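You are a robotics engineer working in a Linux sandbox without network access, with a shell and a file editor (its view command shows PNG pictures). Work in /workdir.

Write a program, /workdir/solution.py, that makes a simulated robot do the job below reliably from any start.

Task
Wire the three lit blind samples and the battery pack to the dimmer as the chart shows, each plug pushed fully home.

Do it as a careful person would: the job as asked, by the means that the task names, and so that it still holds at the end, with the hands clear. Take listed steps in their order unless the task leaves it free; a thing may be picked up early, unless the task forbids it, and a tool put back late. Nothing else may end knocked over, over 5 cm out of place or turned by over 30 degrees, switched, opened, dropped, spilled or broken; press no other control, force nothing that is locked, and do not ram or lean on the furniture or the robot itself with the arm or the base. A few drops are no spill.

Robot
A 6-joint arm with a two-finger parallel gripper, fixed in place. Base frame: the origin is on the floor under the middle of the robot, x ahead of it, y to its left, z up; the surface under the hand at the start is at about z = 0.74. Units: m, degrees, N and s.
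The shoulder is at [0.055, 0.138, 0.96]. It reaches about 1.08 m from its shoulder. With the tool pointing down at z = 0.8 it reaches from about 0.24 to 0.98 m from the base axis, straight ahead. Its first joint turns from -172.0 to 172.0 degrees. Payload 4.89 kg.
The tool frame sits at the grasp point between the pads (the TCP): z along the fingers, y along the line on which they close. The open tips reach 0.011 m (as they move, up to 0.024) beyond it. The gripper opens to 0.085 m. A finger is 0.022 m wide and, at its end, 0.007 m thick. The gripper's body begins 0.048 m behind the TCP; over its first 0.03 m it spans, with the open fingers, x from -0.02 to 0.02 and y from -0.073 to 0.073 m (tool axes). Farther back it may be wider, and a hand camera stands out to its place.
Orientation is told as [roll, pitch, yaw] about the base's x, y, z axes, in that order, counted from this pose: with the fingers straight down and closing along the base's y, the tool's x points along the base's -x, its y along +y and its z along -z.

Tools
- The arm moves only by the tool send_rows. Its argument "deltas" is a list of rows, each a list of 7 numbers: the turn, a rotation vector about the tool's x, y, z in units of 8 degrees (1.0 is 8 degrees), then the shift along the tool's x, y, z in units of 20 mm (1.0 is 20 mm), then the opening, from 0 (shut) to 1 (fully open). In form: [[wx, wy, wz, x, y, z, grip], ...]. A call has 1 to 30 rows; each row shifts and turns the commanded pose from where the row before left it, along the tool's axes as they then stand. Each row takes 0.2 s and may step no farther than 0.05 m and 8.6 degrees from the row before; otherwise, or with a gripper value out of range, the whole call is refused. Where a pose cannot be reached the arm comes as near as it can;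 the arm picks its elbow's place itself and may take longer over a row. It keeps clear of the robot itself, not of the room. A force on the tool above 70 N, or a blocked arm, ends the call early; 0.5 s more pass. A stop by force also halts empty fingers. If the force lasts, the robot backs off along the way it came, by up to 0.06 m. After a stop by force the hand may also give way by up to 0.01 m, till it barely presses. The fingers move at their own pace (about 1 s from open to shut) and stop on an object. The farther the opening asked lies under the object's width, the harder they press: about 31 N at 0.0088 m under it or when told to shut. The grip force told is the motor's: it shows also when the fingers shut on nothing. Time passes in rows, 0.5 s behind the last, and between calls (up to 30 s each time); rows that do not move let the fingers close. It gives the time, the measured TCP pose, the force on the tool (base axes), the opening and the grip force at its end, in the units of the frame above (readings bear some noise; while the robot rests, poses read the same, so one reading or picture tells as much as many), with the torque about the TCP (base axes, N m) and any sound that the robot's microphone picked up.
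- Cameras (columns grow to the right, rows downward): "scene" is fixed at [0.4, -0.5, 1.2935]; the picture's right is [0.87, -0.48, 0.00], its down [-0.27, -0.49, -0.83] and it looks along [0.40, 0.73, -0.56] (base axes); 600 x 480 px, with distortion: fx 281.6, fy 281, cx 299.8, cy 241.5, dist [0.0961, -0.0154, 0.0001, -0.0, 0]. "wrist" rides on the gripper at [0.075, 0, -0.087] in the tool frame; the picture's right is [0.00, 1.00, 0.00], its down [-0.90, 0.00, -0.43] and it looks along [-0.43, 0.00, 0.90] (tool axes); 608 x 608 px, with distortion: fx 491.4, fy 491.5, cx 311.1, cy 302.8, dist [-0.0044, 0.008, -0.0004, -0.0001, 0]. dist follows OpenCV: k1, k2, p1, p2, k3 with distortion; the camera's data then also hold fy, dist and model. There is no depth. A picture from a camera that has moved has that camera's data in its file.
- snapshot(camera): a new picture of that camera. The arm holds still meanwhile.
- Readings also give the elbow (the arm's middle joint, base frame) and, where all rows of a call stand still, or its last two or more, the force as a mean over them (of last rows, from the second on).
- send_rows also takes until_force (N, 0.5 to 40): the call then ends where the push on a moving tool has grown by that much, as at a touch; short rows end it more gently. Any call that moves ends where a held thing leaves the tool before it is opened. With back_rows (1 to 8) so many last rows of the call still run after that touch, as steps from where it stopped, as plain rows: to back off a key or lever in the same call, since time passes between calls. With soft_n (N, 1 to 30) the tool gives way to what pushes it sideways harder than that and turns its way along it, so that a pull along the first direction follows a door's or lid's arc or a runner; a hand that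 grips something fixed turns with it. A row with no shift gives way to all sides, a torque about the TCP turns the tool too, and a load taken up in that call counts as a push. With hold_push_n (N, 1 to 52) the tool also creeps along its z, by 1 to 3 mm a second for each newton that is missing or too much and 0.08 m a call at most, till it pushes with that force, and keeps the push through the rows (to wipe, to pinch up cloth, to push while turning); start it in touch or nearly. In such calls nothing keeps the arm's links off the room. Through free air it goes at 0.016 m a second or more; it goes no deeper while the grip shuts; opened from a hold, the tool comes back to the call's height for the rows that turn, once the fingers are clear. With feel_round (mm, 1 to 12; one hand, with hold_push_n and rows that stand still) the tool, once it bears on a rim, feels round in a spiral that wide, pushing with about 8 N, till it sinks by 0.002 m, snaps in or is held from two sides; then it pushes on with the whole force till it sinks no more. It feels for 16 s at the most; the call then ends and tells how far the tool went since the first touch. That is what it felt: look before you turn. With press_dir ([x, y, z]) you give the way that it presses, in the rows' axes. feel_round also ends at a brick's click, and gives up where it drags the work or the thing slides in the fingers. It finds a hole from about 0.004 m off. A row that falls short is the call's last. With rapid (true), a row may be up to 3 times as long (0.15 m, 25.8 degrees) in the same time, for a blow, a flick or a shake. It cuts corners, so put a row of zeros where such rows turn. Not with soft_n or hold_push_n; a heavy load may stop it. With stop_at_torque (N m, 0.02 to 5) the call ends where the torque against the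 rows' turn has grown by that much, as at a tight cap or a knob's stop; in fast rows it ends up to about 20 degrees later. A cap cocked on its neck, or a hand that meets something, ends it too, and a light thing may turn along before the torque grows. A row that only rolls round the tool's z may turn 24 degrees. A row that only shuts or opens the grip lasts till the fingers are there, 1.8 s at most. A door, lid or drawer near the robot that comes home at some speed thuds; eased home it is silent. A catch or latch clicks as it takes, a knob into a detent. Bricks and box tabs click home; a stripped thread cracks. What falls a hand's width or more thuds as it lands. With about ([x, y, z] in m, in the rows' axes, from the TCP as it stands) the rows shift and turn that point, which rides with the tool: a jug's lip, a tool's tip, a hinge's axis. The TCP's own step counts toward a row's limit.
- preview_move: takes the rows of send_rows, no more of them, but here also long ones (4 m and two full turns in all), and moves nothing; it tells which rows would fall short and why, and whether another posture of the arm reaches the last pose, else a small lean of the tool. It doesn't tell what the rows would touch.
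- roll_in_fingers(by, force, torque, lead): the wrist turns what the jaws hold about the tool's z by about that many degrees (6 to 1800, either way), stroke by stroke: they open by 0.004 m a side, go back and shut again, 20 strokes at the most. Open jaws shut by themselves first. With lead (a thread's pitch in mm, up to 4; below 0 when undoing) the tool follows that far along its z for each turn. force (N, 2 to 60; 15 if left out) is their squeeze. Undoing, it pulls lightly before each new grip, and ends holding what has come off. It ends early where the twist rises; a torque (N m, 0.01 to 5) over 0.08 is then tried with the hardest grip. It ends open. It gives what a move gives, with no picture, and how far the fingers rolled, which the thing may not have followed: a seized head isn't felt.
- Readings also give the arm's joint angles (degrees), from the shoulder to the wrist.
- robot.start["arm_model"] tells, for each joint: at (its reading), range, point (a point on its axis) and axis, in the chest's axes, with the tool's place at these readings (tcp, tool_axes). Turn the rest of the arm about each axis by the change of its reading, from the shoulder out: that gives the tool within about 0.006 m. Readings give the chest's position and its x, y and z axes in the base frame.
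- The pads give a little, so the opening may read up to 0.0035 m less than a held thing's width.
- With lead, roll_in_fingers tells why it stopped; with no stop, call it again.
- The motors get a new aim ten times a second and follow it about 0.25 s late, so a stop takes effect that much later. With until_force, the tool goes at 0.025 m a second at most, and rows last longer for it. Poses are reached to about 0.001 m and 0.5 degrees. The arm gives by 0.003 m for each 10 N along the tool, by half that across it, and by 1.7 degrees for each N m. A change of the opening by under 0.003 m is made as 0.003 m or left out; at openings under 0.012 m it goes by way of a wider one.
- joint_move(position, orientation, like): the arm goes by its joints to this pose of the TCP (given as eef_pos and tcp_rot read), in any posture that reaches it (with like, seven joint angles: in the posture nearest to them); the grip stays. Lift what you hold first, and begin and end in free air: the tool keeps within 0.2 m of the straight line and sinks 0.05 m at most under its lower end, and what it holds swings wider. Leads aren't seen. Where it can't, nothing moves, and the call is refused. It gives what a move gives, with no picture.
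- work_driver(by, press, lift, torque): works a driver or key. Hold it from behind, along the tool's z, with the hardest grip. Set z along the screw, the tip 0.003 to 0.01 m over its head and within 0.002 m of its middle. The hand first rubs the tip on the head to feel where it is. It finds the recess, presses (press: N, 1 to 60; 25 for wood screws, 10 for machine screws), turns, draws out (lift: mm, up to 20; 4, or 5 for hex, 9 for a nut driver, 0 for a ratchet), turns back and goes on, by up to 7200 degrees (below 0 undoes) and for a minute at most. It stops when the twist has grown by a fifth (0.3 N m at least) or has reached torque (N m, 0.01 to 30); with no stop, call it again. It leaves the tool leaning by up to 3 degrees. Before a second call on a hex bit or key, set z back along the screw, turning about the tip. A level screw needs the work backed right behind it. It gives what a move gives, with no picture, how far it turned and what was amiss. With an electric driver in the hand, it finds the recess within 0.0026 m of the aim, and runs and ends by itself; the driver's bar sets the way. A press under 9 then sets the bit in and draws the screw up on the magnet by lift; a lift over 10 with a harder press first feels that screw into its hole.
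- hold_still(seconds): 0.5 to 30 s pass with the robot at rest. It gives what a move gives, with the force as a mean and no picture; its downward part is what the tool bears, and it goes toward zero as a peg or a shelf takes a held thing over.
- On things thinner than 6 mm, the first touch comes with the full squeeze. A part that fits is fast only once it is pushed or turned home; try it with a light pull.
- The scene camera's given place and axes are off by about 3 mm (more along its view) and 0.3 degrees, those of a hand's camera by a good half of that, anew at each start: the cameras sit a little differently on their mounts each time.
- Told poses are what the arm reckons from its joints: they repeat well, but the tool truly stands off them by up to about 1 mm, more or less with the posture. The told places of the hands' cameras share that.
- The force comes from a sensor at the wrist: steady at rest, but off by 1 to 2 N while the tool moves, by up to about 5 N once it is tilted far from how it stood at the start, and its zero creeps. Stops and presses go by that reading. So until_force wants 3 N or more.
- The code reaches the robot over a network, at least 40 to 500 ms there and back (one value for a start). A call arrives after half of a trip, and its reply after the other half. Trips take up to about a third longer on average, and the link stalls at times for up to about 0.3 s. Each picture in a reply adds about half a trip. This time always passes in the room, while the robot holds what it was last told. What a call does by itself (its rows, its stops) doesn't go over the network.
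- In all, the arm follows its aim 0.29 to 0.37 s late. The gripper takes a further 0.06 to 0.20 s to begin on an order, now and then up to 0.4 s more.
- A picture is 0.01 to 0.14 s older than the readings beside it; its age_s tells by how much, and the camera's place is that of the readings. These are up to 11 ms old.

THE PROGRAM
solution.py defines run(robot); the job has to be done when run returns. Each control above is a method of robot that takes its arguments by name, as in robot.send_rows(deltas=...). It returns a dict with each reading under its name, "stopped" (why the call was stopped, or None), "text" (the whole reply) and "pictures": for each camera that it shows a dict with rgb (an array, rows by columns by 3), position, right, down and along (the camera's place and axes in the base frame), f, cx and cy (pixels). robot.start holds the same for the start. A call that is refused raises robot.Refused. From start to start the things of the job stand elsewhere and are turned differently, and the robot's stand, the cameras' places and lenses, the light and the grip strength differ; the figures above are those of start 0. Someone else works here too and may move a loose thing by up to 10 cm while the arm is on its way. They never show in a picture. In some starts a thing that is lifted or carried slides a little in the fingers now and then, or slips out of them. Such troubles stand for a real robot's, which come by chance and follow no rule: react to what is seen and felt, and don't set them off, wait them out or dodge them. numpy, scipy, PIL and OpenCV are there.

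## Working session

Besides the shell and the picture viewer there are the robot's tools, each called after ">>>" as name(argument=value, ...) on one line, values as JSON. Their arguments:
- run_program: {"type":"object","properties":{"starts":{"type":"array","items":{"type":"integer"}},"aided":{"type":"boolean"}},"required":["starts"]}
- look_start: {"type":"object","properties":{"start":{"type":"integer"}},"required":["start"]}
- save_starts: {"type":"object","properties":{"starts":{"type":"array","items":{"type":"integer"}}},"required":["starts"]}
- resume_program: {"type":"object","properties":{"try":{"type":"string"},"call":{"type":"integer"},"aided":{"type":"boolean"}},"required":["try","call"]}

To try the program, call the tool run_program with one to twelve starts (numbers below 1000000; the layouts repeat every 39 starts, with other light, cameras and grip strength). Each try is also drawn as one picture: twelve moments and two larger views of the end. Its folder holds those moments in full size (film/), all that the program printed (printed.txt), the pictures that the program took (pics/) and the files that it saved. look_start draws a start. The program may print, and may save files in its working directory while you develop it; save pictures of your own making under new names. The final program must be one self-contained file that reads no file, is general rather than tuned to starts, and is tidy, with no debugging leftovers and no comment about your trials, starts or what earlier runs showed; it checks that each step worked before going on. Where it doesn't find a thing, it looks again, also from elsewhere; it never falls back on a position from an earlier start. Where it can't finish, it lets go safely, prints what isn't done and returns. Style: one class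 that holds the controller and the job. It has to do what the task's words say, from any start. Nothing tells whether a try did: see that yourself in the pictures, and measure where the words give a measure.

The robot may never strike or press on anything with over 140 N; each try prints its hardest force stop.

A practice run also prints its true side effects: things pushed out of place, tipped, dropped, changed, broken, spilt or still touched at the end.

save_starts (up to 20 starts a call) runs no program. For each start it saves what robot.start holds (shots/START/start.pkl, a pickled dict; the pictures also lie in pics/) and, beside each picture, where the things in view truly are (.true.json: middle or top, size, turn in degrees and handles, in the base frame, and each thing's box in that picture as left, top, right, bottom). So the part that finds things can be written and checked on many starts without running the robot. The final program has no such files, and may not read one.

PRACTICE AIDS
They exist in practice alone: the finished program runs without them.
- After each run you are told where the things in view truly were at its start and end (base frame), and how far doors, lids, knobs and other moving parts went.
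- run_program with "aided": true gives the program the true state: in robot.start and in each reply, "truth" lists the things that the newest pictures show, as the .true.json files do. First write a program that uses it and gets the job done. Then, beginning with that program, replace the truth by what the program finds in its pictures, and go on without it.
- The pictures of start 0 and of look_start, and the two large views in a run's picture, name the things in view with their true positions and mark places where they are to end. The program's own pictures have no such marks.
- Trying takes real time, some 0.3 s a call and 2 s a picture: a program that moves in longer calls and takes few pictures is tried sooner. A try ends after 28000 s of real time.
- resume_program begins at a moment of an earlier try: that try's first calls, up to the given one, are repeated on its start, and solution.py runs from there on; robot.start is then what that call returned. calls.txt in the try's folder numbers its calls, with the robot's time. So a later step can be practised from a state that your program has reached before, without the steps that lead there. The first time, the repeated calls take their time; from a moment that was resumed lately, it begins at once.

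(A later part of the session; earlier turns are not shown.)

```bash
cd /workdir && ls && ls dev && wc -l dev/p1.py dev/p2.py dev/p3.py dev/c1.py dev/c2.py dev/c3.py dev/hook.py && cat dev/build.sh && cat dev/hook.py
```

```text
__pycache__
dev
pics
runs
shots
solution.py
start0
a.png
b.png
base.py
build.sh
c1.py
c2.py
c3.py
cam.py
crop.py
hist.py
hook.py
lg.sh
mont.py
p1.py
p2.py
p3.py
rec.py
sv.py
svs.py
t1.py
t10.py
t11.py
t12.py
t2.py
t3.py
t4.py
t5.py
t6.py
t7.py
t8.py
t9.py
  184 dev/p1.py
   60 dev/p2.py
  200 dev/p3.py
  188 dev/c1.py
  135 dev/c2.py
  291 dev/c3.py
   58 dev/hook.py
 1116 total
cd /workdir; cat dev/p1.py dev/p2.py dev/p3.py dev/c1.py dev/c2.py dev/c3.py dev/hook.py > solution.py; python3 -m py_compile solution.py && echo built


# ==== DEV
import pickle,sys,time as _t,traceback
np.set_printoptions(precision=4,suppress=True,linewidth=250)
def _who(n):
    f=sys._getframe(2); names=[]
    while f and len(names)<n:
        if f.f_code.co_name[0]!='<' and f.f_code.co_name not in('move','send','look'): names.append(f.f_code.co_name)
        f=f.f_back
    return names
class Dev(BlindWiring):
    def __init__(s,robot):
        s.rec=[]; s.notes=[]; s.out=open('log.txt','w'); s.n=0; s.truth=None; s.t0=_t.time()
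        super().__init__(robot)
    def say(s,*a):
        print('%.1f'%s.state['clock'],*a,file=s.out,flush=True)
    def send(s,rows,**o):
        r=super().send(rows,**o); st=s.state; s.n+=1
        s.say(' send#%d'%s.n,_who(1)[0],len(rows),o or '',st['eef_pos'],st['tcp_rot'],'F',st['wrist_force'],'gap',st['finger_gap'],st['gripper_force'],(st['stopped'] or '')[:90],[l for l in st['text'].splitlines() if l.startswith('heard')] or '')
        return r
    def look(s):
        r=s.robot.snapshot(camera='wrist'); p=r['pictures']['wrist']; s.n+=1
        q={k:v for k,v in p.items() if k!='rgb'}; q['png']=cv2.imencode('.png',p['rgb'][:,:,::-1])[1]
        s.truth=r.get('truth')
        s.rec.append(dict(pic=q,by=_who(3),mount=s.mount.copy(),truth=s.truth,pose=s.pose(),gap=s.state['finger_gap'],clock=s.state['clock']))
        s.say(' look#%d'%s.n,len(s.rec)-1,_who(2))
        v=corrected(make_view(p),s.mount); v.n=len(s.rec)-1
        return v
    def note(s,what,**k):
        import copy
        if 'views' in k: k['views']=[v.n for v in k['views']]
        show={}
        if what=='survey':
            M=s.map
            k['png']=cv2.imencode('.png',(np.dstack([1-M.usable,M.white,M.red])*255).astype(np.uint8))[1];k['views']=[v.n for v in M.views]
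            show=dict(colour=k['colour'],doubt=[round(float(e.doubt),1) for e in k['ends']],margins=[round(float(l.margin),1) for l in k['paired'][::2]])
        else:
            for n,v in k.items():
                if n in('guess_axes','guess'): continue
                if n=='axes': v=Rotation.from_matrix(v).as_euler('xyz',degrees=True).round(1)
                if n=='turn': v=np.degrees(v).round(1)
                show[n]=round(float(v),4) if isinstance(v,(float,np.floating)) else v
            if what in('inspect','held','seated') and s.truth:
                T=[t for t in s.truth if 'plug' in t['name']]
                if T:
                    t=min(T,key=lambda t:np.linalg.norm(np.array(t['centre'])-k['place']))
                    show['err_mm']=((k['place']-t['centre'])*1000).round(1);show['tyaw']=(t.get('yaw',0)+90,t.get('tilt'))
        k=copy.deepcopy(k);k.update(what=what,clock=s.state['clock'],last=len(s.rec)-1);s.notes.append(k)
        s.say(what.upper(),' '.join('%s=%s'%i for i in show.items()))
    def dump(s,**k):
        pickle.dump(dict(rec=s.rec,notes=s.notes,centre=s.centre,facing=s.facing,mount=s.mount,table=s.table,links=[vars(l) for l in s.links],**k),open('rec.pkl','wb'))
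def run(robot):
    d=Dev(robot)
    try: d.run()
    except Exception: traceback.print_exc(file=sys.stdout)
    finally:
        d.dump();print('filled',[[int(k.filled) for k in l.sockets] for l in d.links],'fail',[l.failures for l in d.links],'pics',len(d.rec),'clock',d.state['clock'],'real',int(_t.time()-d.t0))
```

```bash
cd /workdir && cat dev/p1.py dev/p2.py
```

```text
"""Wires three blind samples and a battery pack to a dimmer, as the chart behind them shows."""
import itertools
from types import SimpleNamespace as Record

import cv2
import numpy as np
from scipy import ndimage
from scipy.optimize import least_squares
from scipy.spatial.transform import Rotation

UP = np.array([0.0, 0.0, 1.0])
TABLE = 0.74                 # rough height of the table top, for the first search
SOCKET_HEIGHT = 0.035        # over the table
HOLE_RADIUS = 0.0034

PLUG_WIDTH = 0.013           # a plug's own axes: x along its pin, from the middle of its body
PLUG_FRONT, PIN_TIP, SLEEVE_END = 0.014, 0.024, -0.024
CORD_LENGTH = 0.447          # from sleeve to sleeve
MAP_HEIGHT = 0.004           # of the plane on which the table is mapped
NO_CORD = 40.0               # the cost of a traced path that is taken for no cord at all

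TRIES = 10                   # failures after which a link is given up
CARRY_HEIGHT = 0.06
PUSH, GIVE = 23.0, 0.00025   # the force that shows a plug to be at its stop; the arm's give in metres per newton
OPEN, AJAR = 0.085, 0.02
FINGER_TIP, FINGER_HALF, FINGER_THICK = 0.0244, 0.011, 0.007
WRIST_BACK, WRIST_LINK, WRIST_ASIDE, ARM_LENGTH = 0.242, 0.1, 0.134, 0.808
HAND = np.array([(x, side * y, z) for side in (-1, 1) for x, y, z in (       # its corners, fingers aside
    (-0.02, 0.04, -0.02), (0.02, 0.04, -0.02), (-0.02, 0.068, -0.048), (0.02, 0.068, -0.048),
    (-0.02, 0.073, -0.078), (0.02, 0.073, -0.078), (-0.054, 0.015, -0.083), (-0.054, 0.015, -0.12),
    (0.088, 0.015, -0.083), (0.1, 0.015, -0.105), (-0.045, 0.045, -0.2), (0.045, 0.045, -0.2))])


# ---------------------------------------------------------------- geometry and cameras

def unit(v):
    return v / np.linalg.norm(v, axis=-1, keepdims=True)


def heading(yaw):
    """Level unit vector(s) of a yaw in radians."""
    return np.stack([np.cos(yaw), np.sin(yaw), np.zeros_like(yaw)], -1)


def wrap(angle):
    return (angle + np.pi) % (2 * np.pi) - np.pi


def tool_axes(yaw, lean):
    """The tool's axes with the fingers leaning from straight down towards the heading yaw."""
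    return Rotation.from_euler("yz", [-lean, yaw]).as_matrix() @ np.diag([-1.0, 1.0, -1.0])


def level_axes(yaw):
    return Rotation.from_euler("z", yaw).as_matrix()


def yaw_of(direction):
    return np.arctan2(direction[1], direction[0])


def grid(*ranges):
    return np.array(list(itertools.product(*ranges)), float)


def make_view(picture):
    u, _, v = np.linalg.svd(np.array([picture["right"], picture["down"], picture["along"]], float).T)
    lens = np.array([[picture["f"], 0, picture["cx"]], [0, picture.get("fy", picture["f"]), picture["cy"]], [0, 0, 1]])
    return Record(origin=np.array(picture["position"], float), axes=u @ v, lens=lens,
                  dist=np.array(picture.get("dist", np.zeros(5)), float), rgb=picture["rgb"].astype(np.float32))


def corrected(view, mount):
    """The view with the camera shifted by mount[:3] and turned by mount[3:] in its own axes."""
    return Record(**{**vars(view), "origin": view.origin + view.axes @ mount[:3],
                     "axes": view.axes @ Rotation.from_rotvec(mount[3:]).as_matrix()})


def project(view, points):
    local = (points - view.origin) @ view.axes
    depth = np.maximum(local[..., 2], 1e-3)
    x, y = np.clip(local[..., 0] / depth, -1.5, 1.5), np.clip(local[..., 1] / depth, -1.5, 1.5)
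    k1, k2, p1, p2, k3 = view.dist
    r = x * x + y * y
    gain = 1 + r * (k1 + r * (k2 + r * k3))
    u = x * gain + 2 * p1 * x * y + p2 * (r + 2 * x * x)
    v = y * gain + p1 * (r + 2 * y * y) + 2 * p2 * x * y
    return np.stack([u * view.lens[0, 0] + view.lens[0, 2], v * view.lens[1, 1] + view.lens[1, 2]], -1)


def cast(view, pixels, point, normal):
    """Where the rays of pixels meet the plane through point."""
    flat = cv2.undistortPoints(np.array(pixels, float).reshape(-1, 1, 2), view.lens, view.dist).reshape(-1, 2)
    rays = (np.c_[flat, np.ones(len(flat))] @ view.axes.T).reshape(np.shape(pixels)[:-1] + (3,))
    return view.origin + rays * ((point - view.origin) @ normal / (rays @ normal))[..., None]


def read(image, pixels, outside=0.0):
    """Interpolated values of an image at an array of pixels of any shape."""
    flat = np.asarray(pixels, np.float32).reshape(-1, 2)
    padded = np.concatenate([flat, np.zeros((-len(flat) % 512, 2), np.float32)]).reshape(-1, 512, 2)
    values = cv2.remap(image, padded, None, cv2.INTER_LINEAR, borderValue=(outside,) * 3)
    return values.reshape((-1,) + image.shape[2:])[:len(flat)].reshape(np.shape(pixels)[:-1] + image.shape[2:])


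def face_grid(centre, inward, across, high, step):
    """Points on an upright face, laid out as its reader sees it; across and high are (from, to)."""
    right, up = np.meshgrid(np.arange(*across, step), np.arange(*high, step)[::-1])
    return centre + right[..., None] * np.cross(inward, UP) + up[..., None] * UP


def peaks(score, spacing, least):
    rows, cols = np.nonzero((score >= ndimage.maximum_filter(score, spacing)) & (score > least))
    order = np.argsort(-score[rows, cols])
    return rows[order], cols[order]


# ---------------------------------------------------------------- sockets

def dark_spots(view, points, inward):
    """How much darker each point of an upright face is than a ring round it, and the ring's shade."""
    grey = cv2.GaussianBlur(view.rgb.mean(2), (0, 0), 0.6)
    centre = project(view, points)
    right = project(view, points + 0.007 * np.cross(inward, UP)) - centre
    up = project(view, points + 0.007 * UP) - centre
    ring = np.array([read(grey, centre + np.cos(a) * right + np.sin(a) * up) for a in np.arange(12) * np.pi / 6])
    return (ring.min(0) - read(grey, centre)) / (ring.mean(0) + 5), ring.mean(0)


def find_dimmer(view, inward):
    """Four evenly spaced holes in a level row on a bright face, left to right, or None."""
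    pixels = np.stack(np.meshgrid(np.arange(view.rgb.shape[1]), np.arange(view.rgb.shape[0])), -1)
    points = cast(view, pixels, (TABLE + SOCKET_HEIGHT) * UP, UP)
    score, shade = dark_spots(view, points, inward)
    score[(shade < 1.15 * np.median(view.rgb.mean(2))) | ((points - view.origin) @ inward < 0.05)] = 0
    rows, cols = (index[:60] for index in peaks(score, 5, 0.07))
    spots, best = points[rows, cols], (0.0, None)
    for left, right in itertools.permutations(spots, 2):
        span = np.linalg.norm(right - left)
        if 0.1 < span < 0.18 and (right - left) @ np.cross(inward, UP) > 0.7 * span:
            apart = np.linalg.norm(np.linspace(left, right, 4)[:, None] - spots, axis=2)
            found = apart.argmin(1)
            merit = score[rows[found], cols[found]].sum()
            if apart.min(1).max() < 0.003 and merit > best[0]:
                between = np.linspace(left, right, 16)[np.isin(np.arange(16) % 5, (2, 3))]
                if read(view.rgb, project(view, between)).mean(1).min() > 0.8 * shade[rows[found], cols[found]].min():
                    best = (merit, spots[found])
    return best[1]


def hole_scores(view, points, inward):
    """For points of an upright face: how strong a pattern of rings of a hole's size lies round each, less
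    all that isn't round. A hole may look lighter than its face as well as darker."""
    around = np.arange(20) * np.pi / 10
    spokes = np.cos(around)[:, None] * np.cross(inward, UP) + np.sin(around)[:, None] * UP
    offsets = np.arange(0.4, 1.9, 0.125)[:, None, None] * HOLE_RADIUS * spokes
    shades = read(np.log(view.rgb.mean(2) + 15), project(view, points[..., None, None, :] + offsets), np.nan)
    return np.nan_to_num(shades.mean(-1).var(-1) - 2 * shades.var(-1).mean(-1), nan=-1.0)


def find_hole(view, guess, inward, reach):
    """The pixel of the middle of the hole that lies within reach of guess, or None."""
    for step, half in ((0.0005, reach), (0.0001, 0.0006)):
        points = face_grid(guess, inward, (-half, half + step / 2), (-half, half + step / 2), step).reshape(-1, 3)
        scores = hole_scores(view, points, inward)
        guess = points[scores.argmax()]
    return project(view, guess) if scores.max() > 0.002 else None


def triangulate(sightings, guess):
    """The point that fits a list of (view, pixel) best, and its worst miss in pixels."""
    fit = least_squares(lambda p: np.concatenate([project(v, p) - px for v, px in sightings]), guess, x_scale=1e-3)
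    return fit.x, np.abs(fit.fun).max()


def fit_mount(sightings, guesses):
    """The error of the camera's mount and the points, from a list of (view, point's index, pixel)."""
    def misses(x):
        points = x[6:].reshape(-1, 3)
        seen = [(project(corrected(view, x[:6]), points[i]) - pixel) / 0.5 for view, i, pixel in sightings]
        return np.concatenate(seen + [x[:3] / 0.002, x[3:6] / 0.004])
    fit = least_squares(misses, np.r_[np.zeros(6), np.ravel(guesses)], loss="soft_l1", f_scale=2.0, x_scale=1e-3)
    return fit.x[:6], fit.x[6:].reshape(-1, 3), 0.5 * np.median(np.abs(fit.fun[:-6]))


# ---------------------------------------------------------------- labels and the chart

def label_print(view, socket, inward, across, high):
    """The print in a field of a device's face as a picture of its ink, cut close round it."""
    grey = read(view.rgb, project(view, face_grid(socket, inward, across, high, 0.0003))).mean(2)
    ink = np.abs(grey - np.median(grey))
    ink = np.clip(ink / np.percentile(ink, 98), 0, 1)
    rows, cols = np.nonzero(ndimage.binary_opening(ink > 0.55, iterations=1))
    if not len(rows):
        return ink
    height = np.ptp(rows) + 1
    return ink[rows.min():rows.max() + 1, cols.min():min(cols.max() + 1, cols.min() + int(3.2 * height))]


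def print_matches(ink, label, step):
    """How well a label fits at each place of a picture of ink, at the best of several sizes and slopes."""
    best = np.zeros(ink.shape, np.float32)
    for height, slope in itertools.product(0.0105 * 1.08 ** np.arange(10), (-6, -3, 0, 3, 6)):
        scale = height / step / label.shape[0]
        size = np.round(scale * np.array(label.shape[::-1]) + 0.4 * height / step).astype(int)
        middle = (np.array(label.shape[::-1]) - 1) / 2
        warp = cv2.getRotationMatrix2D(tuple(middle), slope, scale)
        warp[:, 2] += (size - 1) / 2 - middle
        pattern = cv2.warpAffine(cv2.GaussianBlur(label, (0, 0), 0.4 / scale), warp, tuple(size))
        fit = cv2.matchTemplate(ink, cv2.GaussianBlur(pattern, (0, 0), 0.8), cv2.TM_CCOEFF_NORMED)
        part = best[size[1] // 2:, size[0] // 2:][:fit.shape[0], :fit.shape[1]]
        np.maximum(part, fit, out=part)
    return best


def read_chart(view, centre, inward, numbers, names):
    """Finds the devices' names on the chart and the dimmer's number in each name's line.

    Returns {device's index: dimmer socket's index} for the three lines with a white lead, or None."""
    step = 0.0008
    points = face_grid(centre + 0.09 * inward, inward, (-0.26, 0.26), (0.0, 0.22), step)
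    points += np.tan(np.radians(18)) * ((points - centre) @ UP)[..., None] * inward
    rgb = read(view.rgb, project(view, points))
    grey = cv2.GaussianBlur(rgb.mean(2), (0, 0), 0.7)
    paper = cv2.morphologyEx(grey, cv2.MORPH_CLOSE, np.ones((13, 13), np.uint8))
    ink = np.clip(1 - grey / (paper + 1), 0, 0.6) + 0.02 * (np.indices(grey.shape).sum(0) % 2).astype(np.float32)
    red = ndimage.binary_opening((rgb[..., 0] > 1.7 * rgb[..., 1:].max(2)) & (rgb[..., 0] > 0.5 * paper), iterations=2)
    if red.sum() * step ** 2 < 1e-4:
        return None
    red_line = np.abs(np.arange(len(ink)) - np.median(np.nonzero(red)[0])) * step < 0.018
    number_fits = [print_matches(ink, number, step) for number in numbers]
    fits = np.zeros((len(names), len(numbers), 2))
    for i, name in enumerate(names):
        fit = print_matches(ink, name, step) * ~red_line[:, None]
        row, col = np.unravel_index(fit.argmax(), fit.shape)
        left = np.s_[max(row - 18, 0):row + 19, max(col - 190, 0):max(col - 90, 1)]
        fits[i] = [(fit.max(), number_fit[left].max()) for number_fit in number_fits]
    choices = sorted(((fits[devices, sockets].sum(), devices, sockets)
                      for devices in itertools.combinations(range(len(names)), 3)
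                      for sockets in itertools.permutations(range(len(numbers)), 3)), reverse=True)
    merit, devices, sockets = choices[0]
    sure = fits[devices, sockets].min() > 0.7 and merit > choices[1][0] + 0.08
    return dict(zip(devices, sockets)) if sure else None
```

```bash
cd /workdir && cat dev/p3.py
```

```text
# ---------------------------------------------------------------- plugs and leads

def colour_shades(view):
    """Pictures in which white and red leads are bright, with the colour cast taken out."""
    typical = np.median(view.rgb[:len(view.rgb) // 2].reshape(-1, 3), 0) + 1
    r, g, b = np.moveaxis(view.rgb * (typical.mean() / typical).astype(np.float32), 2, 0)
    return {"white": g - 0.5 * np.abs(r - g) - 0.5 * np.abs(b - g), "red": r - g - 1.5 * np.maximum(g - b, 0), "grey": g}


def lead_masks(view, width):
    """For each colour, 0 to 1 for how surely a pixel shows a lead; width is some three plugs' in pixels."""
    shades = colour_shades(view)
    ground = cv2.medianBlur(np.clip(shades["grey"], 0, 255).astype(np.uint8), 2 * int(width / 1.5) + 1) + 8.0
    ground = np.minimum(ground, 1.3 * np.median(ground[:len(ground) // 2])).astype(np.float32)
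    return {"white": np.clip((shades["white"] / ground - 1.1) / 0.5, 0, 1),
            "red": np.clip((shades["red"] / ground - 0.2) / 0.5, 0, 1)}


def foreign_areas(view, width):
    """Where the picture shows something wide that hasn't the table's colour, such as a book or the floor."""
    rgb = cv2.medianBlur(view.rgb.astype(np.uint8), 2 * int(width / 3) + 1) + 10.0
    tint = rgb / rgb.mean(2, keepdims=True)
    other = np.abs(tint - np.median(tint[:len(tint) // 2].reshape(-1, 3), 0)).max(2) > 0.13
    other = cv2.morphologyEx(other.astype(np.uint8), cv2.MORPH_CLOSE, np.ones((int(width), int(width)), np.uint8))
    return cv2.morphologyEx(other, cv2.MORPH_OPEN, np.ones((int(0.7 * width),) * 2, np.uint8)).astype(np.float32)


def in_sight(view, pixels):
    """Whether pixels lie in the picture and clear of the open fingers."""
    across, down = np.moveaxis((pixels - view.lens[:2, 2]) / view.lens[0, 0], -1, 0)
    inside = (pixels > 1).all(-1) & (pixels < np.array(view.rgb.shape[1::-1]) - 2).all(-1)
    return inside & ((down < 0.1) | (np.abs(across) < 0.31)) & (down < 0.55)


def find_plugs(mask, count):
    """The likeliest plugs in a map with one pixel to the millimetre, as (score, complex pixel, angle)."""
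    rows, cols = np.nonzero(cv2.blur(mask, (7, 7)) > 0.7)
    centres = np.c_[cols, rows][(rows + cols) % 2 == 0].astype(np.float32)
    if not len(centres):
        return []
    parts = ((1.0, grid((-12, -8, -4, 0, 4, 8, 12), (-5, -2, 2, 5))),       # the body
             (0.4, grid((-16, -20, -24, -28), (0,))),                       # its sleeve and cord
             (-0.3, grid((-10, -5, 0, 5, 10), (-10, 10))),                  # the bare table round them
             (-0.3, grid((19, 22, 26, 30), (-4, 0, 4))),
             (-0.2, grid((-19, -23), (-7.5, 7.5))))
    angles = np.radians(np.arange(0, 360, 5))
    scores = np.zeros((len(angles), len(centres)))
    for score, angle in zip(scores, angles):
        turn = np.array([[np.cos(angle), np.sin(angle)], [-np.sin(angle), np.cos(angle)]])
        for weight, offsets in parts:
            score += weight * read(mask, centres[:, None] + offsets @ turn).mean(1)
    best, angle, points, plugs = scores.max(0), angles[scores.argmax(0)], centres @ [1, 1j], []
    while len(plugs) < count and best.max() > 0.95:
        i = best.argmax()
        apart = (points - points[i]) * np.exp(-1j * angle[i])
        near = (-32 < apart.real) & (apart.real < 24) & (np.abs(apart.imag) < 9.5)
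        alike = near & (best > best[i] - 0.03) & (np.cos(angle - angle[i]) > 0.9)
        plugs.append((best[i], points[alike].mean(), angle[i] + wrap(angle[alike] - angle[i]).mean()))
        best[near] = 0
    return plugs


def trace_cords(strength, start, ends):
    """Follows a cord from start along a map by a beam search. Points are complex pixels; start and each
    of ends tell the point and angle at which a cord leaves a plug, and how loosely these are known.

    Returns for each end the (cost, path) of the best cord of the leads' length that gets there."""
    step, turns = 4.0, np.array([-0.42, -0.28, -0.17, -0.09, -0.04, 0, 0.04, 0.09, 0.17, 0.28, 0.42])
    aside, askew = grid(np.arange(-3, 3.1, 1), np.arange(-0.4, 0.41, 0.1)).T
    points, angles = start.point + 1j * start.loose * aside * np.exp(1j * start.angle), start.angle + askew
    costs, history = 0.05 * aside ** 2 + 4 * askew ** 2, [(points, None)]
    best = [(NO_CORD, None)] * len(ends)
    for k in range(1, int((CORD_LENGTH * 1000 + 50) / step)):
        parents = np.repeat(np.arange(len(points)), len(turns))
        angles = (angles[:, None] + turns).ravel()
        points = points[parents] + step * np.exp(1j * angles)
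        costs = (costs[:, None] + 14 * turns ** 2).ravel() + 1.2 * (1 - read(strength, np.c_[points.real, points.imag]))
        order = np.argsort(costs)
        cells = (np.round(points.real / 1.3) * 4096 + np.round(points.imag / 1.3)) * 4096 + np.round(angles / 0.09)
        keep = order[np.sort(np.unique(cells[order], return_index=True)[1])[:2000]]
        points, angles, costs = points[keep], angles[keep], costs[keep]
        history.append((points, parents[keep]))
        for i, end in enumerate(ends):
            offset = (points - end.point) * np.exp(-1j * end.angle)
            there = np.nonzero(np.abs(offset.real) < step)[0]
            misfit = (k * step + offset.real[there] - CORD_LENGTH * 1000) / (4.5 * (start.loose + end.loose))
            total = (costs[there] + 0.08 * (offset.imag[there] / end.loose) ** 2
                     + 4 * wrap(angles[there] + np.pi - end.angle) ** 2 + np.minimum(misfit ** 2, 4 * np.abs(misfit)))
            if len(there) and total.min() < best[i][0]:
                index, path = there[total.argmin()], []
                for layer, links in history[::-1]:
                    path.append(layer[index])
                    index = index if links is None else links[index]
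                best[i] = (total.min(), np.array(path[::-1]))
    return best


def pairings(pairs):
    """All ways to choose from pairs so that no two share an item."""
    yield ()
    for k, pair in enumerate(pairs):
        for rest in pairings([other for other in pairs[k + 1:] if not set(other) & set(pair)]):
            yield (pair,) + rest


def find_leads(strength, ends, count):
    """Up to count pairs of ends that a cord joins, as (end, end, path, margin over the next best pairing)."""
    traces = [trace_cords(strength, end, ends) for end in ends]
    costs, paths = {}, {}
    for i, j in itertools.combinations(range(len(ends)), 2):
        first, last = (i, j) if traces[i][j][0] < traces[j][i][0] else (j, i)
        cost, path = traces[first][last]
        if cost + ends[i].doubt + ends[j].doubt < NO_CORD:
            costs[i, j], paths[i, j] = cost + ends[i].doubt + ends[j].doubt - NO_CORD, path[::1 if first == i else -1]
    ranked = sorted((sum(costs[pair] for pair in pairs), pairs) for pairs in pairings(list(costs)) if len(pairs) <= count)
    least, best = ranked[0]
    return [(ends[i], ends[j], paths[i, j], next(cost for cost, pairs in ranked if (i, j) not in pairs) - least)
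            for i, j in best]


def plug_parts():
    """The corners of a plug's convex parts: body, sleeve, pin and the cord's start."""
    ball = unit(np.delete(grid(*[(-1, 0, 1)] * 3), 13, 0))
    body = grid((-0.0112, 0.0122), (-0.0047, 0.0047), (-0.0047, 0.0047))[:, None] + 0.0018 * ball
    around = np.arange(16) * np.pi / 8

    def rod(*rings):
        return np.array([(x, radius * np.cos(a), radius * np.sin(a)) for x, radius in rings for a in around])
    return (body.reshape(-1, 3), rod((-0.013, 0.0044), (SLEEVE_END, 0.003)),
            rod((PLUG_FRONT, 0.0023), (PIN_TIP, 0.0023)), rod((SLEEVE_END, 0.0025), (SLEEVE_END - 0.015, 0.0035)))


def plug_outline(view, place, axes):
    """Points on the outline of a plug's body and sleeve, in its own axes, with outward normals in the picture."""
    parts = plug_parts()
    pixels = [project(view, place + part @ axes.T).astype(np.float32) for part in parts]
    hulls = [cv2.convexHull(px, returnPoints=False).ravel() for px in pixels]
    points, normals = [], []
    for own, count in ((0, 64), (1, 28)):
        ring = np.r_[hulls[own], hulls[own][0]]
        edges = np.diff(pixels[own][ring], axis=0)
        run = np.r_[0, np.cumsum(np.linalg.norm(edges, axis=1))]
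        for spot in np.interp((np.arange(count) + 0.5) / count * run[-1], run, np.arange(len(ring))):
            k, share = int(spot), spot % 1
            pixel = (pixels[own][ring[k]] + share * edges[k]).tolist()
            if all(cv2.pointPolygonTest(pixels[i][hulls[i]], pixel, True) < -1.5 for i in range(4) if i != own):
                points.append((1 - share) * parts[own][ring[k]] + share * parts[own][ring[k + 1]])
                normals.append(unit(np.array([edges[k, 1], -edges[k, 0]])))
    return np.reshape(points, (-1, 3)), np.reshape(normals, (-1, 2))


def fit_plug(views, colour, place, axes, spread):
    """Lays a plug's outline on the edges in the views. spread tells how far the guess may be off: shifts and
    turns in the plug's own axes. Returns its place and axes, and the share of the outline that was found."""
    shades = [cv2.GaussianBlur(np.log(np.maximum(colour_shades(view)[colour], 0) + 60), (0, 0), 0.8) for view in views]
    spread = np.r_[spread, 0.5]                 # the last unknown is how far blur moves edges outwards

    def posed(x):
        return place + axes @ (x * spread)[:3], axes @ Rotation.from_rotvec((x * spread)[3:6]).as_matrix()

    def misses(x):
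        at, turned = posed(x)
        seen = [weights * (((project(view, at + points @ turned.T) - edges) * normals).sum(1) + x[6] * spread[6])
                for view, points, normals, edges, weights in found]
        return np.concatenate(seen + [x])

    x = np.zeros(7)
    for reach in (12, 9, 6, 4, 3, 3):
        at, turned = posed(x)
        offsets, found = np.arange(-reach, reach + 0.1, 0.25), []
        for view, shade in zip(views, shades):
            points, normals = plug_outline(view, at, turned)
            if len(points):
                pixels = project(view, at + points @ turned.T)
                fall = -np.gradient(read(shade, pixels[:, None] + offsets[:, None] * normals[:, None]), 0.25, axis=1)
                fall = ndimage.gaussian_filter1d(fall, 2, axis=1)
                best = (fall * (1 - 0.4 * (offsets / reach) ** 2)).argmax(1)
                crest = np.maximum(fall - 0.7 * fall[np.arange(len(best)), best, None], 0) + 1e-9
                crest *= np.abs(offsets - offsets[best, None]) < 2
                edges = pixels + normals * (crest @ offsets / crest.sum(1))[:, None]
                found.append((view, points, normals, edges, np.clip(fall.max(1) / 0.05 - 0.3, 0, 1)))
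        x = least_squares(misses, x, loss="cauchy", f_scale=reach / 4, max_nfev=12).x
    weights = np.concatenate([np.zeros(0)] + [entry[4] for entry in found])
    return (*posed(x), np.sum((np.abs(misses(x)[:-7]) < 1.2 * weights) & (weights > 0.5)) / max(len(weights), 1))


def crowding(view, place, axes):
    """How much of other leads a view shows round a plug, as pixels and their weights in square millimetres.
    What touches the outline of its body may lie across it, and counts many times."""
    def filled(points, border):
        hull = cv2.convexHull(np.round(project(view, place + points @ axes.T)).astype(np.int32))
        area = cv2.fillConvexPoly(np.zeros(view.leads.shape, np.uint8), hull, 1)
        return cv2.polylines(area, [hull], True, 1, max(int(2 * border * scale), 1))

    scale, parts = view.lens[0, 0] / np.linalg.norm(place - view.origin) / 1000, plug_parts()
    weights = filled(grid((-0.019, 0.021), (-0.019, 0.019), (-0.0025,)), 0) + 20 * filled(parts[0][parts[0][:, 0] > 0], 4)
    rows, cols = np.nonzero((view.leads > 0.6) & (weights > 0) & (sum(filled(part, 1.8) for part in parts) == 0))
    return np.c_[cols, rows], weights[rows, cols] / scale ** 2
```

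```bash
cd /workdir && cat dev/c1.py dev/c2.py
```

```text
# ---------------------------------------------------------------- the controller and the job

class Link:
    """One line of the chart: the colour of its lead and the two sockets that it joins."""

    def __init__(self, colour, places):
        self.colour, self.failures = colour, 0
        self.sockets = [Record(place=place, filled=False) for place in places]

    @property
    def filled(self):
        return [socket for socket in self.sockets if socket.filled]

    @property
    def empty(self):
        return [socket for socket in self.sockets if not socket.filled]


class BlindWiring:
    """Finds the sockets, reads the chart and plugs the leads in, one plug at a time."""

    def __init__(self, robot):
        self.robot = robot
        self.state = robot.start
        self.aim = self.pose()                  # the commanded pose, which the rows count from
        self.opening = OPEN
        self.heard = ""
        view = make_view(robot.start["pictures"]["wrist"])
        self.camera_at = (view.origin - self.aim[0]) @ self.aim[1]
        self.camera_along = view.axes[:, 2] @ self.aim[1]
        self.mount = np.zeros(6)
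        joints = np.array(robot.start["arm_model"]["point"]) + robot.start["chest position"]
        self.shoulder = np.r_[joints[0, :2], joints[1, 2]]
        self.table = TABLE
        self.facing = 0.0                       # the yaw in which plugs go into the sockets
        self.centre = None                      # the middle of the dimmer's sockets
        self.links = []
        self.map = None                         # the latest map of the table
        self.missed = np.zeros(3)               # where a plug was last reached for in vain

    @property
    def inward(self):
        return heading(self.facing)

    @property
    def right(self):
        return np.cross(self.inward, UP)

    # ---- moving

    def pose(self):
        turn = Rotation.from_euler("xyz", self.state["tcp_rot"], degrees=True).as_matrix()
        return np.array(self.state["eef_pos"], float), turn @ tool_axes(0.0, 0.0)

    def force(self):
        return np.array(self.state["wrist_force"], float)

    def reachable(self, place, axes):
        """Whether the arm gets to this pose with its elbow still bent."""
        wrist = place - WRIST_BACK * axes[:, 2] - self.shoulder
        radius = np.hypot(*wrist[:2])
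        if radius < 0.28:
            return False
        side = heading(np.arctan2(wrist[1], wrist[0]) - np.arcsin(WRIST_ASIDE / radius) + np.pi / 2)
        forearm_end = wrist - WRIST_ASIDE * side - WRIST_LINK * unit(np.cross(axes[:, 2], side))
        return np.linalg.norm(forearm_end) < ARM_LENGTH

    def depth(self, points):
        """How far points lie in front of the devices' faces."""
        return (self.centre - points) @ self.inward

    def aside(self, points):
        return (points - self.centre) @ self.right

    def roomy(self, place, axes, opening, margin=0.003):
        """Whether the arm reaches this pose with the hand clear of the devices and its body clear of the table."""
        if self.centre is not None:
            half = opening / 2 + FINGER_THICK
            tips = place + grid((-FINGER_HALF, FINGER_HALF), (-half, half), (FINGER_TIP,)) @ axes.T
            body = place + HAND @ axes.T
            low = np.r_[tips, body][np.r_[tips, body][:, 2] < self.table + 0.3]
            if (self.depth(low) < margin).any() or body[:, 2].min() < self.table + 0.022:
                return False
        return self.reachable(place, axes)

    def send(self, rows, **options):
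        self.state = self.robot.send_rows(deltas=np.array(rows, float).tolist(), **options)
        self.heard += " ".join(line for line in self.state["text"].splitlines() if line.startswith("heard"))
        return not self.state["stopped"]

    def move(self, place, axes=None, step=0.045, settle=1, free=True, **options):
        """Goes in a straight line. True unless the move was stopped or, in free air, fell short."""
        start, start_axes = self.aim
        axes = start_axes if axes is None else axes
        shift, turn = place - start, Rotation.from_matrix(start_axes.T @ axes).as_rotvec()
        count = int(np.ceil(max(np.linalg.norm(shift) / step, np.degrees(np.linalg.norm(turn)) / 8, 1e-6)))
        grip = self.opening / OPEN
        rows = [[*np.degrees(turn) / count / 8,
                 *shift @ start_axes @ Rotation.from_rotvec(turn * k / count).as_matrix() / count / 0.02, grip]
                for k in range(count)] + [[0] * 6 + [grip]] * settle
        whole = all(self.send(rows[k:k + 30], **options) for k in range(0, len(rows), 30))
        reached, reached_axes = self.pose()
        if not whole or (free and np.linalg.norm(reached - place) > 0.004):
            self.aim = (reached, reached_axes)
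            return False
        if free:
            slip = Rotation.from_matrix(axes.T @ reached_axes).as_rotvec()
            place, axes = place + 0.3 * (reached - place), axes @ Rotation.from_rotvec(0.3 * slip).as_matrix()
        self.aim = (place, axes)
        return True

    def set_fingers(self, opening):
        self.opening = opening
        self.send([[0] * 6 + [opening / OPEN]])

    # ---- looking

    def look(self):
        return corrected(make_view(self.robot.snapshot(camera="wrist")["pictures"]["wrist"]), self.mount)

    def look_at(self, target, distance, lean, yaw=0.0):
        """A picture with target in its middle; the hand leans farther where it lacks reach or room."""
        for more in range(0, 50, 5):
            axes = tool_axes(self.facing + np.radians(yaw), np.radians(lean + more))
            place = target - axes @ (self.camera_at + distance * self.camera_along)
            if self.roomy(place, axes, self.opening, 0.01):
                self.move(place, axes)
                break
        return self.look()

    # ---- the devices and the chart

    def locate_dimmer(self):
        """Finds the dimmer's sockets, and from several sights of them how the camera sits on the hand."""
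        self.move(np.r_[self.aim[0][:2], max(self.aim[0][2], TABLE + 0.36)])
        for ahead, aside in ((0.42, 0.15), (0.42, 0.0), (0.42, 0.3), (0.55, 0.15), (0.45, -0.15), (0.42, 0.45),
                             (0.55, -0.05), (0.55, 0.3), (0.42, -0.3)):
            self.move(np.array([ahead, aside, TABLE + 0.38]), tool_axes(0.0, np.radians(15)))
            holes = find_dimmer(self.look(), self.inward)
            if holes is not None:
                holes = find_dimmer(self.look_at(holes.mean(0), 0.36, 25), self.inward)
            if holes is None:
                continue
            sightings = []
            for distance, lean, yaw in ((0.3, 25, 0), (0.22, 10, 0), (0.23, 15, 35), (0.2, 45, 30), (0.3, 50, 0),
                                        (0.2, 45, -30), (0.23, 15, -35), (0.17, 20, 0)):
                view = self.look_at(holes.mean(0), distance, lean, yaw)
                pixels = [find_hole(view, hole, self.inward, 0.008) for hole in holes]
                sightings += [(view, i, pixel) for i, pixel in enumerate(pixels) if pixel is not None]
            if np.bincount([i for _, i, _ in sightings], minlength=4).min() < 4:
                continue
            mount, holes, miss = fit_mount(sightings, holes)
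            if miss < 1.0:
                self.mount, self.centre = mount, holes.mean(0)
                self.table = self.centre[2] - SOCKET_HEIGHT
                self.facing = np.arctan2(holes[3, 0] - holes[0, 0], holes[0, 1] - holes[3, 1])
                return list(holes), self.look()
        raise RuntimeError("the dimmer wasn't found")

    def measure_socket(self, guess):
        """A socket's place from close sights of it, and the last of those views; None if there is none."""
        sightings = []
        for aside, distance, lean in ((-0.04, 0.17, 20), (0.04, 0.17, 20), (0.0, 0.2, 35), (0.03, 0.22, 12)):
            view = self.look_at(guess + aside * self.right, distance, lean)
            pixel = find_hole(view, guess, self.inward, 0.01)
            if pixel is not None:
                sightings.append((view, pixel))
                if len(sightings) > 1:
                    place, miss = triangulate(sightings, guess)
                    if miss < 2.0 and np.linalg.norm(place - guess) < 0.02:
                        return place, view
        return None

    def locate_devices(self):
        """The single sockets of the four other devices in the dimmer's row, each with a view of it."""
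        found = []
        for aside, distance, lean in ((-0.3, 0.36, 25), (0.3, 0.36, 25), (0.38, 0.27, 35), (0.2, 0.27, 35),
                                      (-0.2, 0.27, 35), (-0.38, 0.27, 35), (-0.52, 0.36, 25), (0.52, 0.36, 25)):
            view = self.look_at(self.centre + aside * self.right, distance, lean)
            strip = face_grid(self.centre, self.inward, (aside - 0.19, aside + 0.19), (-0.007, 0.007), 0.001)
            for guess in strip[peaks(hole_scores(view, strip, self.inward), 21, 0.001)][:4]:
                known = [self.centre] + [place for place, _ in found]
                if (np.linalg.norm(known - guess, axis=1) > [0.1] + [0.04] * len(found)).all():
                    found += filter(None, [self.measure_socket(guess)])
                if len(found) == 4:
                    return found
        raise RuntimeError("only %d of the four other devices were found" % len(found))

    def read_links(self):
        """The connections that the chart asks for, each with its lead's colour and its sockets, left first."""
        holes, view = self.locate_dimmer()
        numbers = [label_print(view, hole, self.inward, (-0.015, 0.015), (0.008, 0.028)) for hole in holes]
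        devices = self.locate_devices()
        names = [label_print(view, place, self.inward, (-0.044, 0.044), (-0.031, -0.014)) for place, view in devices]
        for aside, distance, lean in ((0, 0.4, 45), (0.06, 0.33, 45), (-0.06, 0.33, 45), (0, 0.3, 35), (0.1, 0.4, 35),
                                      (-0.1, 0.4, 35), (0, 0.36, 55)):
            view = self.look_at(self.centre + 0.1 * self.inward + 0.11 * UP + aside * self.right, distance, lean)
            lines = read_chart(view, self.centre, self.inward, numbers, names)
            if lines:
                break
        else:
            raise RuntimeError("the chart couldn't be read")
        pairs = [("white", device, hole) for device, hole in lines.items()]
        pairs.append(("red", (set(range(4)) - set(lines)).pop(), (set(range(4)) - set(lines.values())).pop()))
        return [Link(colour, sorted((devices[device][0], holes[hole]), key=self.aside)) for colour, device, hole in pairs]

    # ---- the leads on the table; its map has one pixel to the millimetre, written as complex numbers

    def spot(self, aside, depth, height=0.0):
        flat = self.centre + np.multiply.outer(aside, self.right) - np.multiply.outer(depth, self.inward)
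        return flat * [1, 1, 0] + (self.table + height) * UP

    def on_table(self, point, height):
        return self.spot(point.real / 1000 - 0.6, point.imag / 1000, height)

    def on_map(self, place):
        return 1000 * (self.aside(place) + 0.6 + 1j * self.depth(place))

    def map_table(self, targets):
        """Pictures the table round targets and joins the pictures to a map, the first one above the others."""
        self.opening = OPEN
        rows, cols = np.mgrid[:460, :1200]
        points = self.on_table(cols + 1j * rows, MAP_HEIGHT)
        nearest, source, views = np.full(rows.shape, np.inf), np.zeros(rows.shape, int), []
        layers = {name: np.zeros(rows.shape, np.float32) for name in ("white", "red", "foreign")}
        for target in sorted(targets, key=self.aside, reverse=bool(self.aside(self.aim[0]) > 0)):
            view = self.look_at(target, 0.435, -10)
            pixels, masks = project(view, points), lead_masks(view, 40)
            away = np.abs(self.aside(points) - self.aside(target)) * (0.4 if target is targets[0] else 1)
            taken = in_sight(view, pixels) & (away < nearest)
            nearest[taken], source[taken] = away[taken], len(views)
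            for name, image in {**masks, "foreign": foreign_areas(view, 40)}.items():
                layers[name][taken] = read(image, pixels[taken])
            view.leads = np.maximum(*masks.values())
            views.append(view)
        usable = (1 - cv2.dilate(layers["foreign"], np.ones((7, 7), np.uint8))) * (rows > 7) * np.isfinite(nearest)
        self.map = Record(views=views, source=source, usable=usable, white=layers["white"] * usable, red=layers["red"] * usable)

    def view_of(self, point):
        return self.map.views[self.map.source[int(point.imag), int(point.real)]]

    def seated_end(self, socket):
        """Where on the map the cord leaves the plug in a socket."""
        sleeve = socket.place + (SLEEVE_END - PLUG_FRONT) * self.inward
        view = self.view_of(self.on_map(sleeve))
        point = self.on_map(cast(view, project(view, sleeve), (self.table + MAP_HEIGHT) * UP, UP))
        return Record(point=point, angle=np.pi / 2, loose=2.0, doubt=0.0, socket=socket, place=socket.place)

    def loose_ends(self, colour):
        """What on the map may be a loose plug of this colour."""
        seated = [self.seated_end(socket).point for link in self.links for socket in link.filled]
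        ends = []
        for score, point, angle in find_plugs(getattr(self.map, colour), 10):
            sleeve, view = point + 1000 * SLEEVE_END * np.exp(1j * angle), self.view_of(point)
            if not any(abs((point - other).real) < 10 and (point - other).imag < 18 or abs(sleeve - other) < 12 for other in seated):
                place = cast(view, project(view, self.on_table(point, MAP_HEIGHT)), (self.table + PLUG_WIDTH / 2) * UP, UP)
                ends.append(Record(point=sleeve, angle=angle + np.pi, loose=1.0, doubt=30 * max(1.3 - score, 0), socket=None,
                                   place=place, axes=level_axes(self.facing - np.pi / 2 - angle), colour=colour))
        return ends

    def trace_leads(self, colour, links):
        """The cords' ends on the map, paired: the loose plugs, and the seated ones of these links. Each end
        gets its mate, the cord's path to it and how sure that is."""
        ends = [self.seated_end(socket) for link in links for socket in link.filled] + self.loose_ends(colour)
        mask = np.maximum(getattr(self.map, colour), 0.6 * np.maximum(self.map.white, self.map.red))
        strength = np.clip(cv2.GaussianBlur(mask, (0, 0), 1.0) / 0.85, 0, 1)
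        count = sum(link.colour == colour and (link in links or bool(link.empty)) for link in self.links)
        paired = []
        for one, other, path, margin in find_leads(strength, ends, count):
            for end, mate, way in ((one, other, path), (other, one, path[::-1])):
                end.mate, end.cord, end.margin = mate, self.on_table(way, 0.002), margin
                paired.append(end)
        self.note("survey", colour=colour, ends=ends, paired=paired)
        return paired

    def survey(self, link, socket, turn):
        """Maps the table, from other places at each turn, and traces the leads of a link's colour. The cord that
        hangs from the socket, if one is given, is kept within one picture."""
        spacing, depth, middle = ((0.28, 0.18, 0.0), (0.22, 0.22, 0.11), (0.25, 0.1, -0.12))[turn % 3]
        first = self.aside(socket.place) if socket else middle
        asides = [first + k * spacing for k in sorted(range(-4, 5), key=abs)]
        self.map_table([self.spot(np.clip(aside, -0.4, 0.4), depth) for aside in asides
                        if aside == first or (abs(aside) < 0.33 + spacing / 2 and abs(aside - first) < 0.6)])
        return self.trace_leads(link.colour, [other for other in self.links
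                                              if other is link or (other.colour == link.colour and other.empty)])

    def loose_mate(self, link, socket, turn):
        """The loose plug at the other end of the cord that hangs from a socket, or None."""
        return next((end.mate for end in self.survey(link, socket, turn)
                     if end.socket is socket and not end.mate.socket and end.margin > 4), None)

    def crossed(self, link):
        """Whether a link's two plugs turn out to belong to different leads."""
        self.map_table([self.spot(np.mean([self.aside(socket.place) for socket in link.sockets]), 0.06)])
        if any(end.socket and end.mate.socket for end in self.trace_leads(link.colour, [link])):
            return False
        return all(self.loose_mate(link, socket, 0) for socket in link.sockets)

    def first_step(self, ends, colour):
        """The (plug, link, socket) with which to begin a new lead: the one that leaves its cord in an easy bend
        and covers no other plug. None if no whole loose lead was seen."""
        links = [link for link in self.links if link.colour == colour and not link.filled]
        plugs = [end for end in ends if not end.socket]
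        leads = [(end, end.mate) for end in plugs if not end.mate.socket and self.aside(end.place) < self.aside(end.mate.place)]

        def travel(matches):
            return sum(np.sum((plug.place - socket.place) ** 2) for lead, link in matches for plug, socket in zip(lead, link.sockets))

        def cost(plug, link, socket):
            left, right = (self.on_map(end.place) for end in link.sockets)
            around = np.linspace(0, np.pi, 40)
            arc = (left + right) / 2 + (right - left) / 2 * np.cos(around) + 1j * (20 + 160 * np.sin(around))
            covered = sum(np.abs(arc - self.on_map(other.place)).min() < 35 for other in plugs
                          if other is not plug and other is not plug.mate)
            covered += abs(self.on_map(plug.mate.place) - self.on_map(socket.place) - 60j) < 45
            width = (self.aside(socket.place) - self.aside(plug.mate.place)) * (1 if socket is link.sockets[1] else -1)
            return abs(width - 0.19) + 0.1 * covered + 0.03 * link.failures

        matches = min((list(zip(leads, order)) for order in itertools.permutations(links)), key=travel)
        steps = [(plug, link, socket) for lead, link in matches for plug, socket in zip(lead, link.sockets)]
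        return min(steps, key=lambda step: cost(*step), default=None)
```

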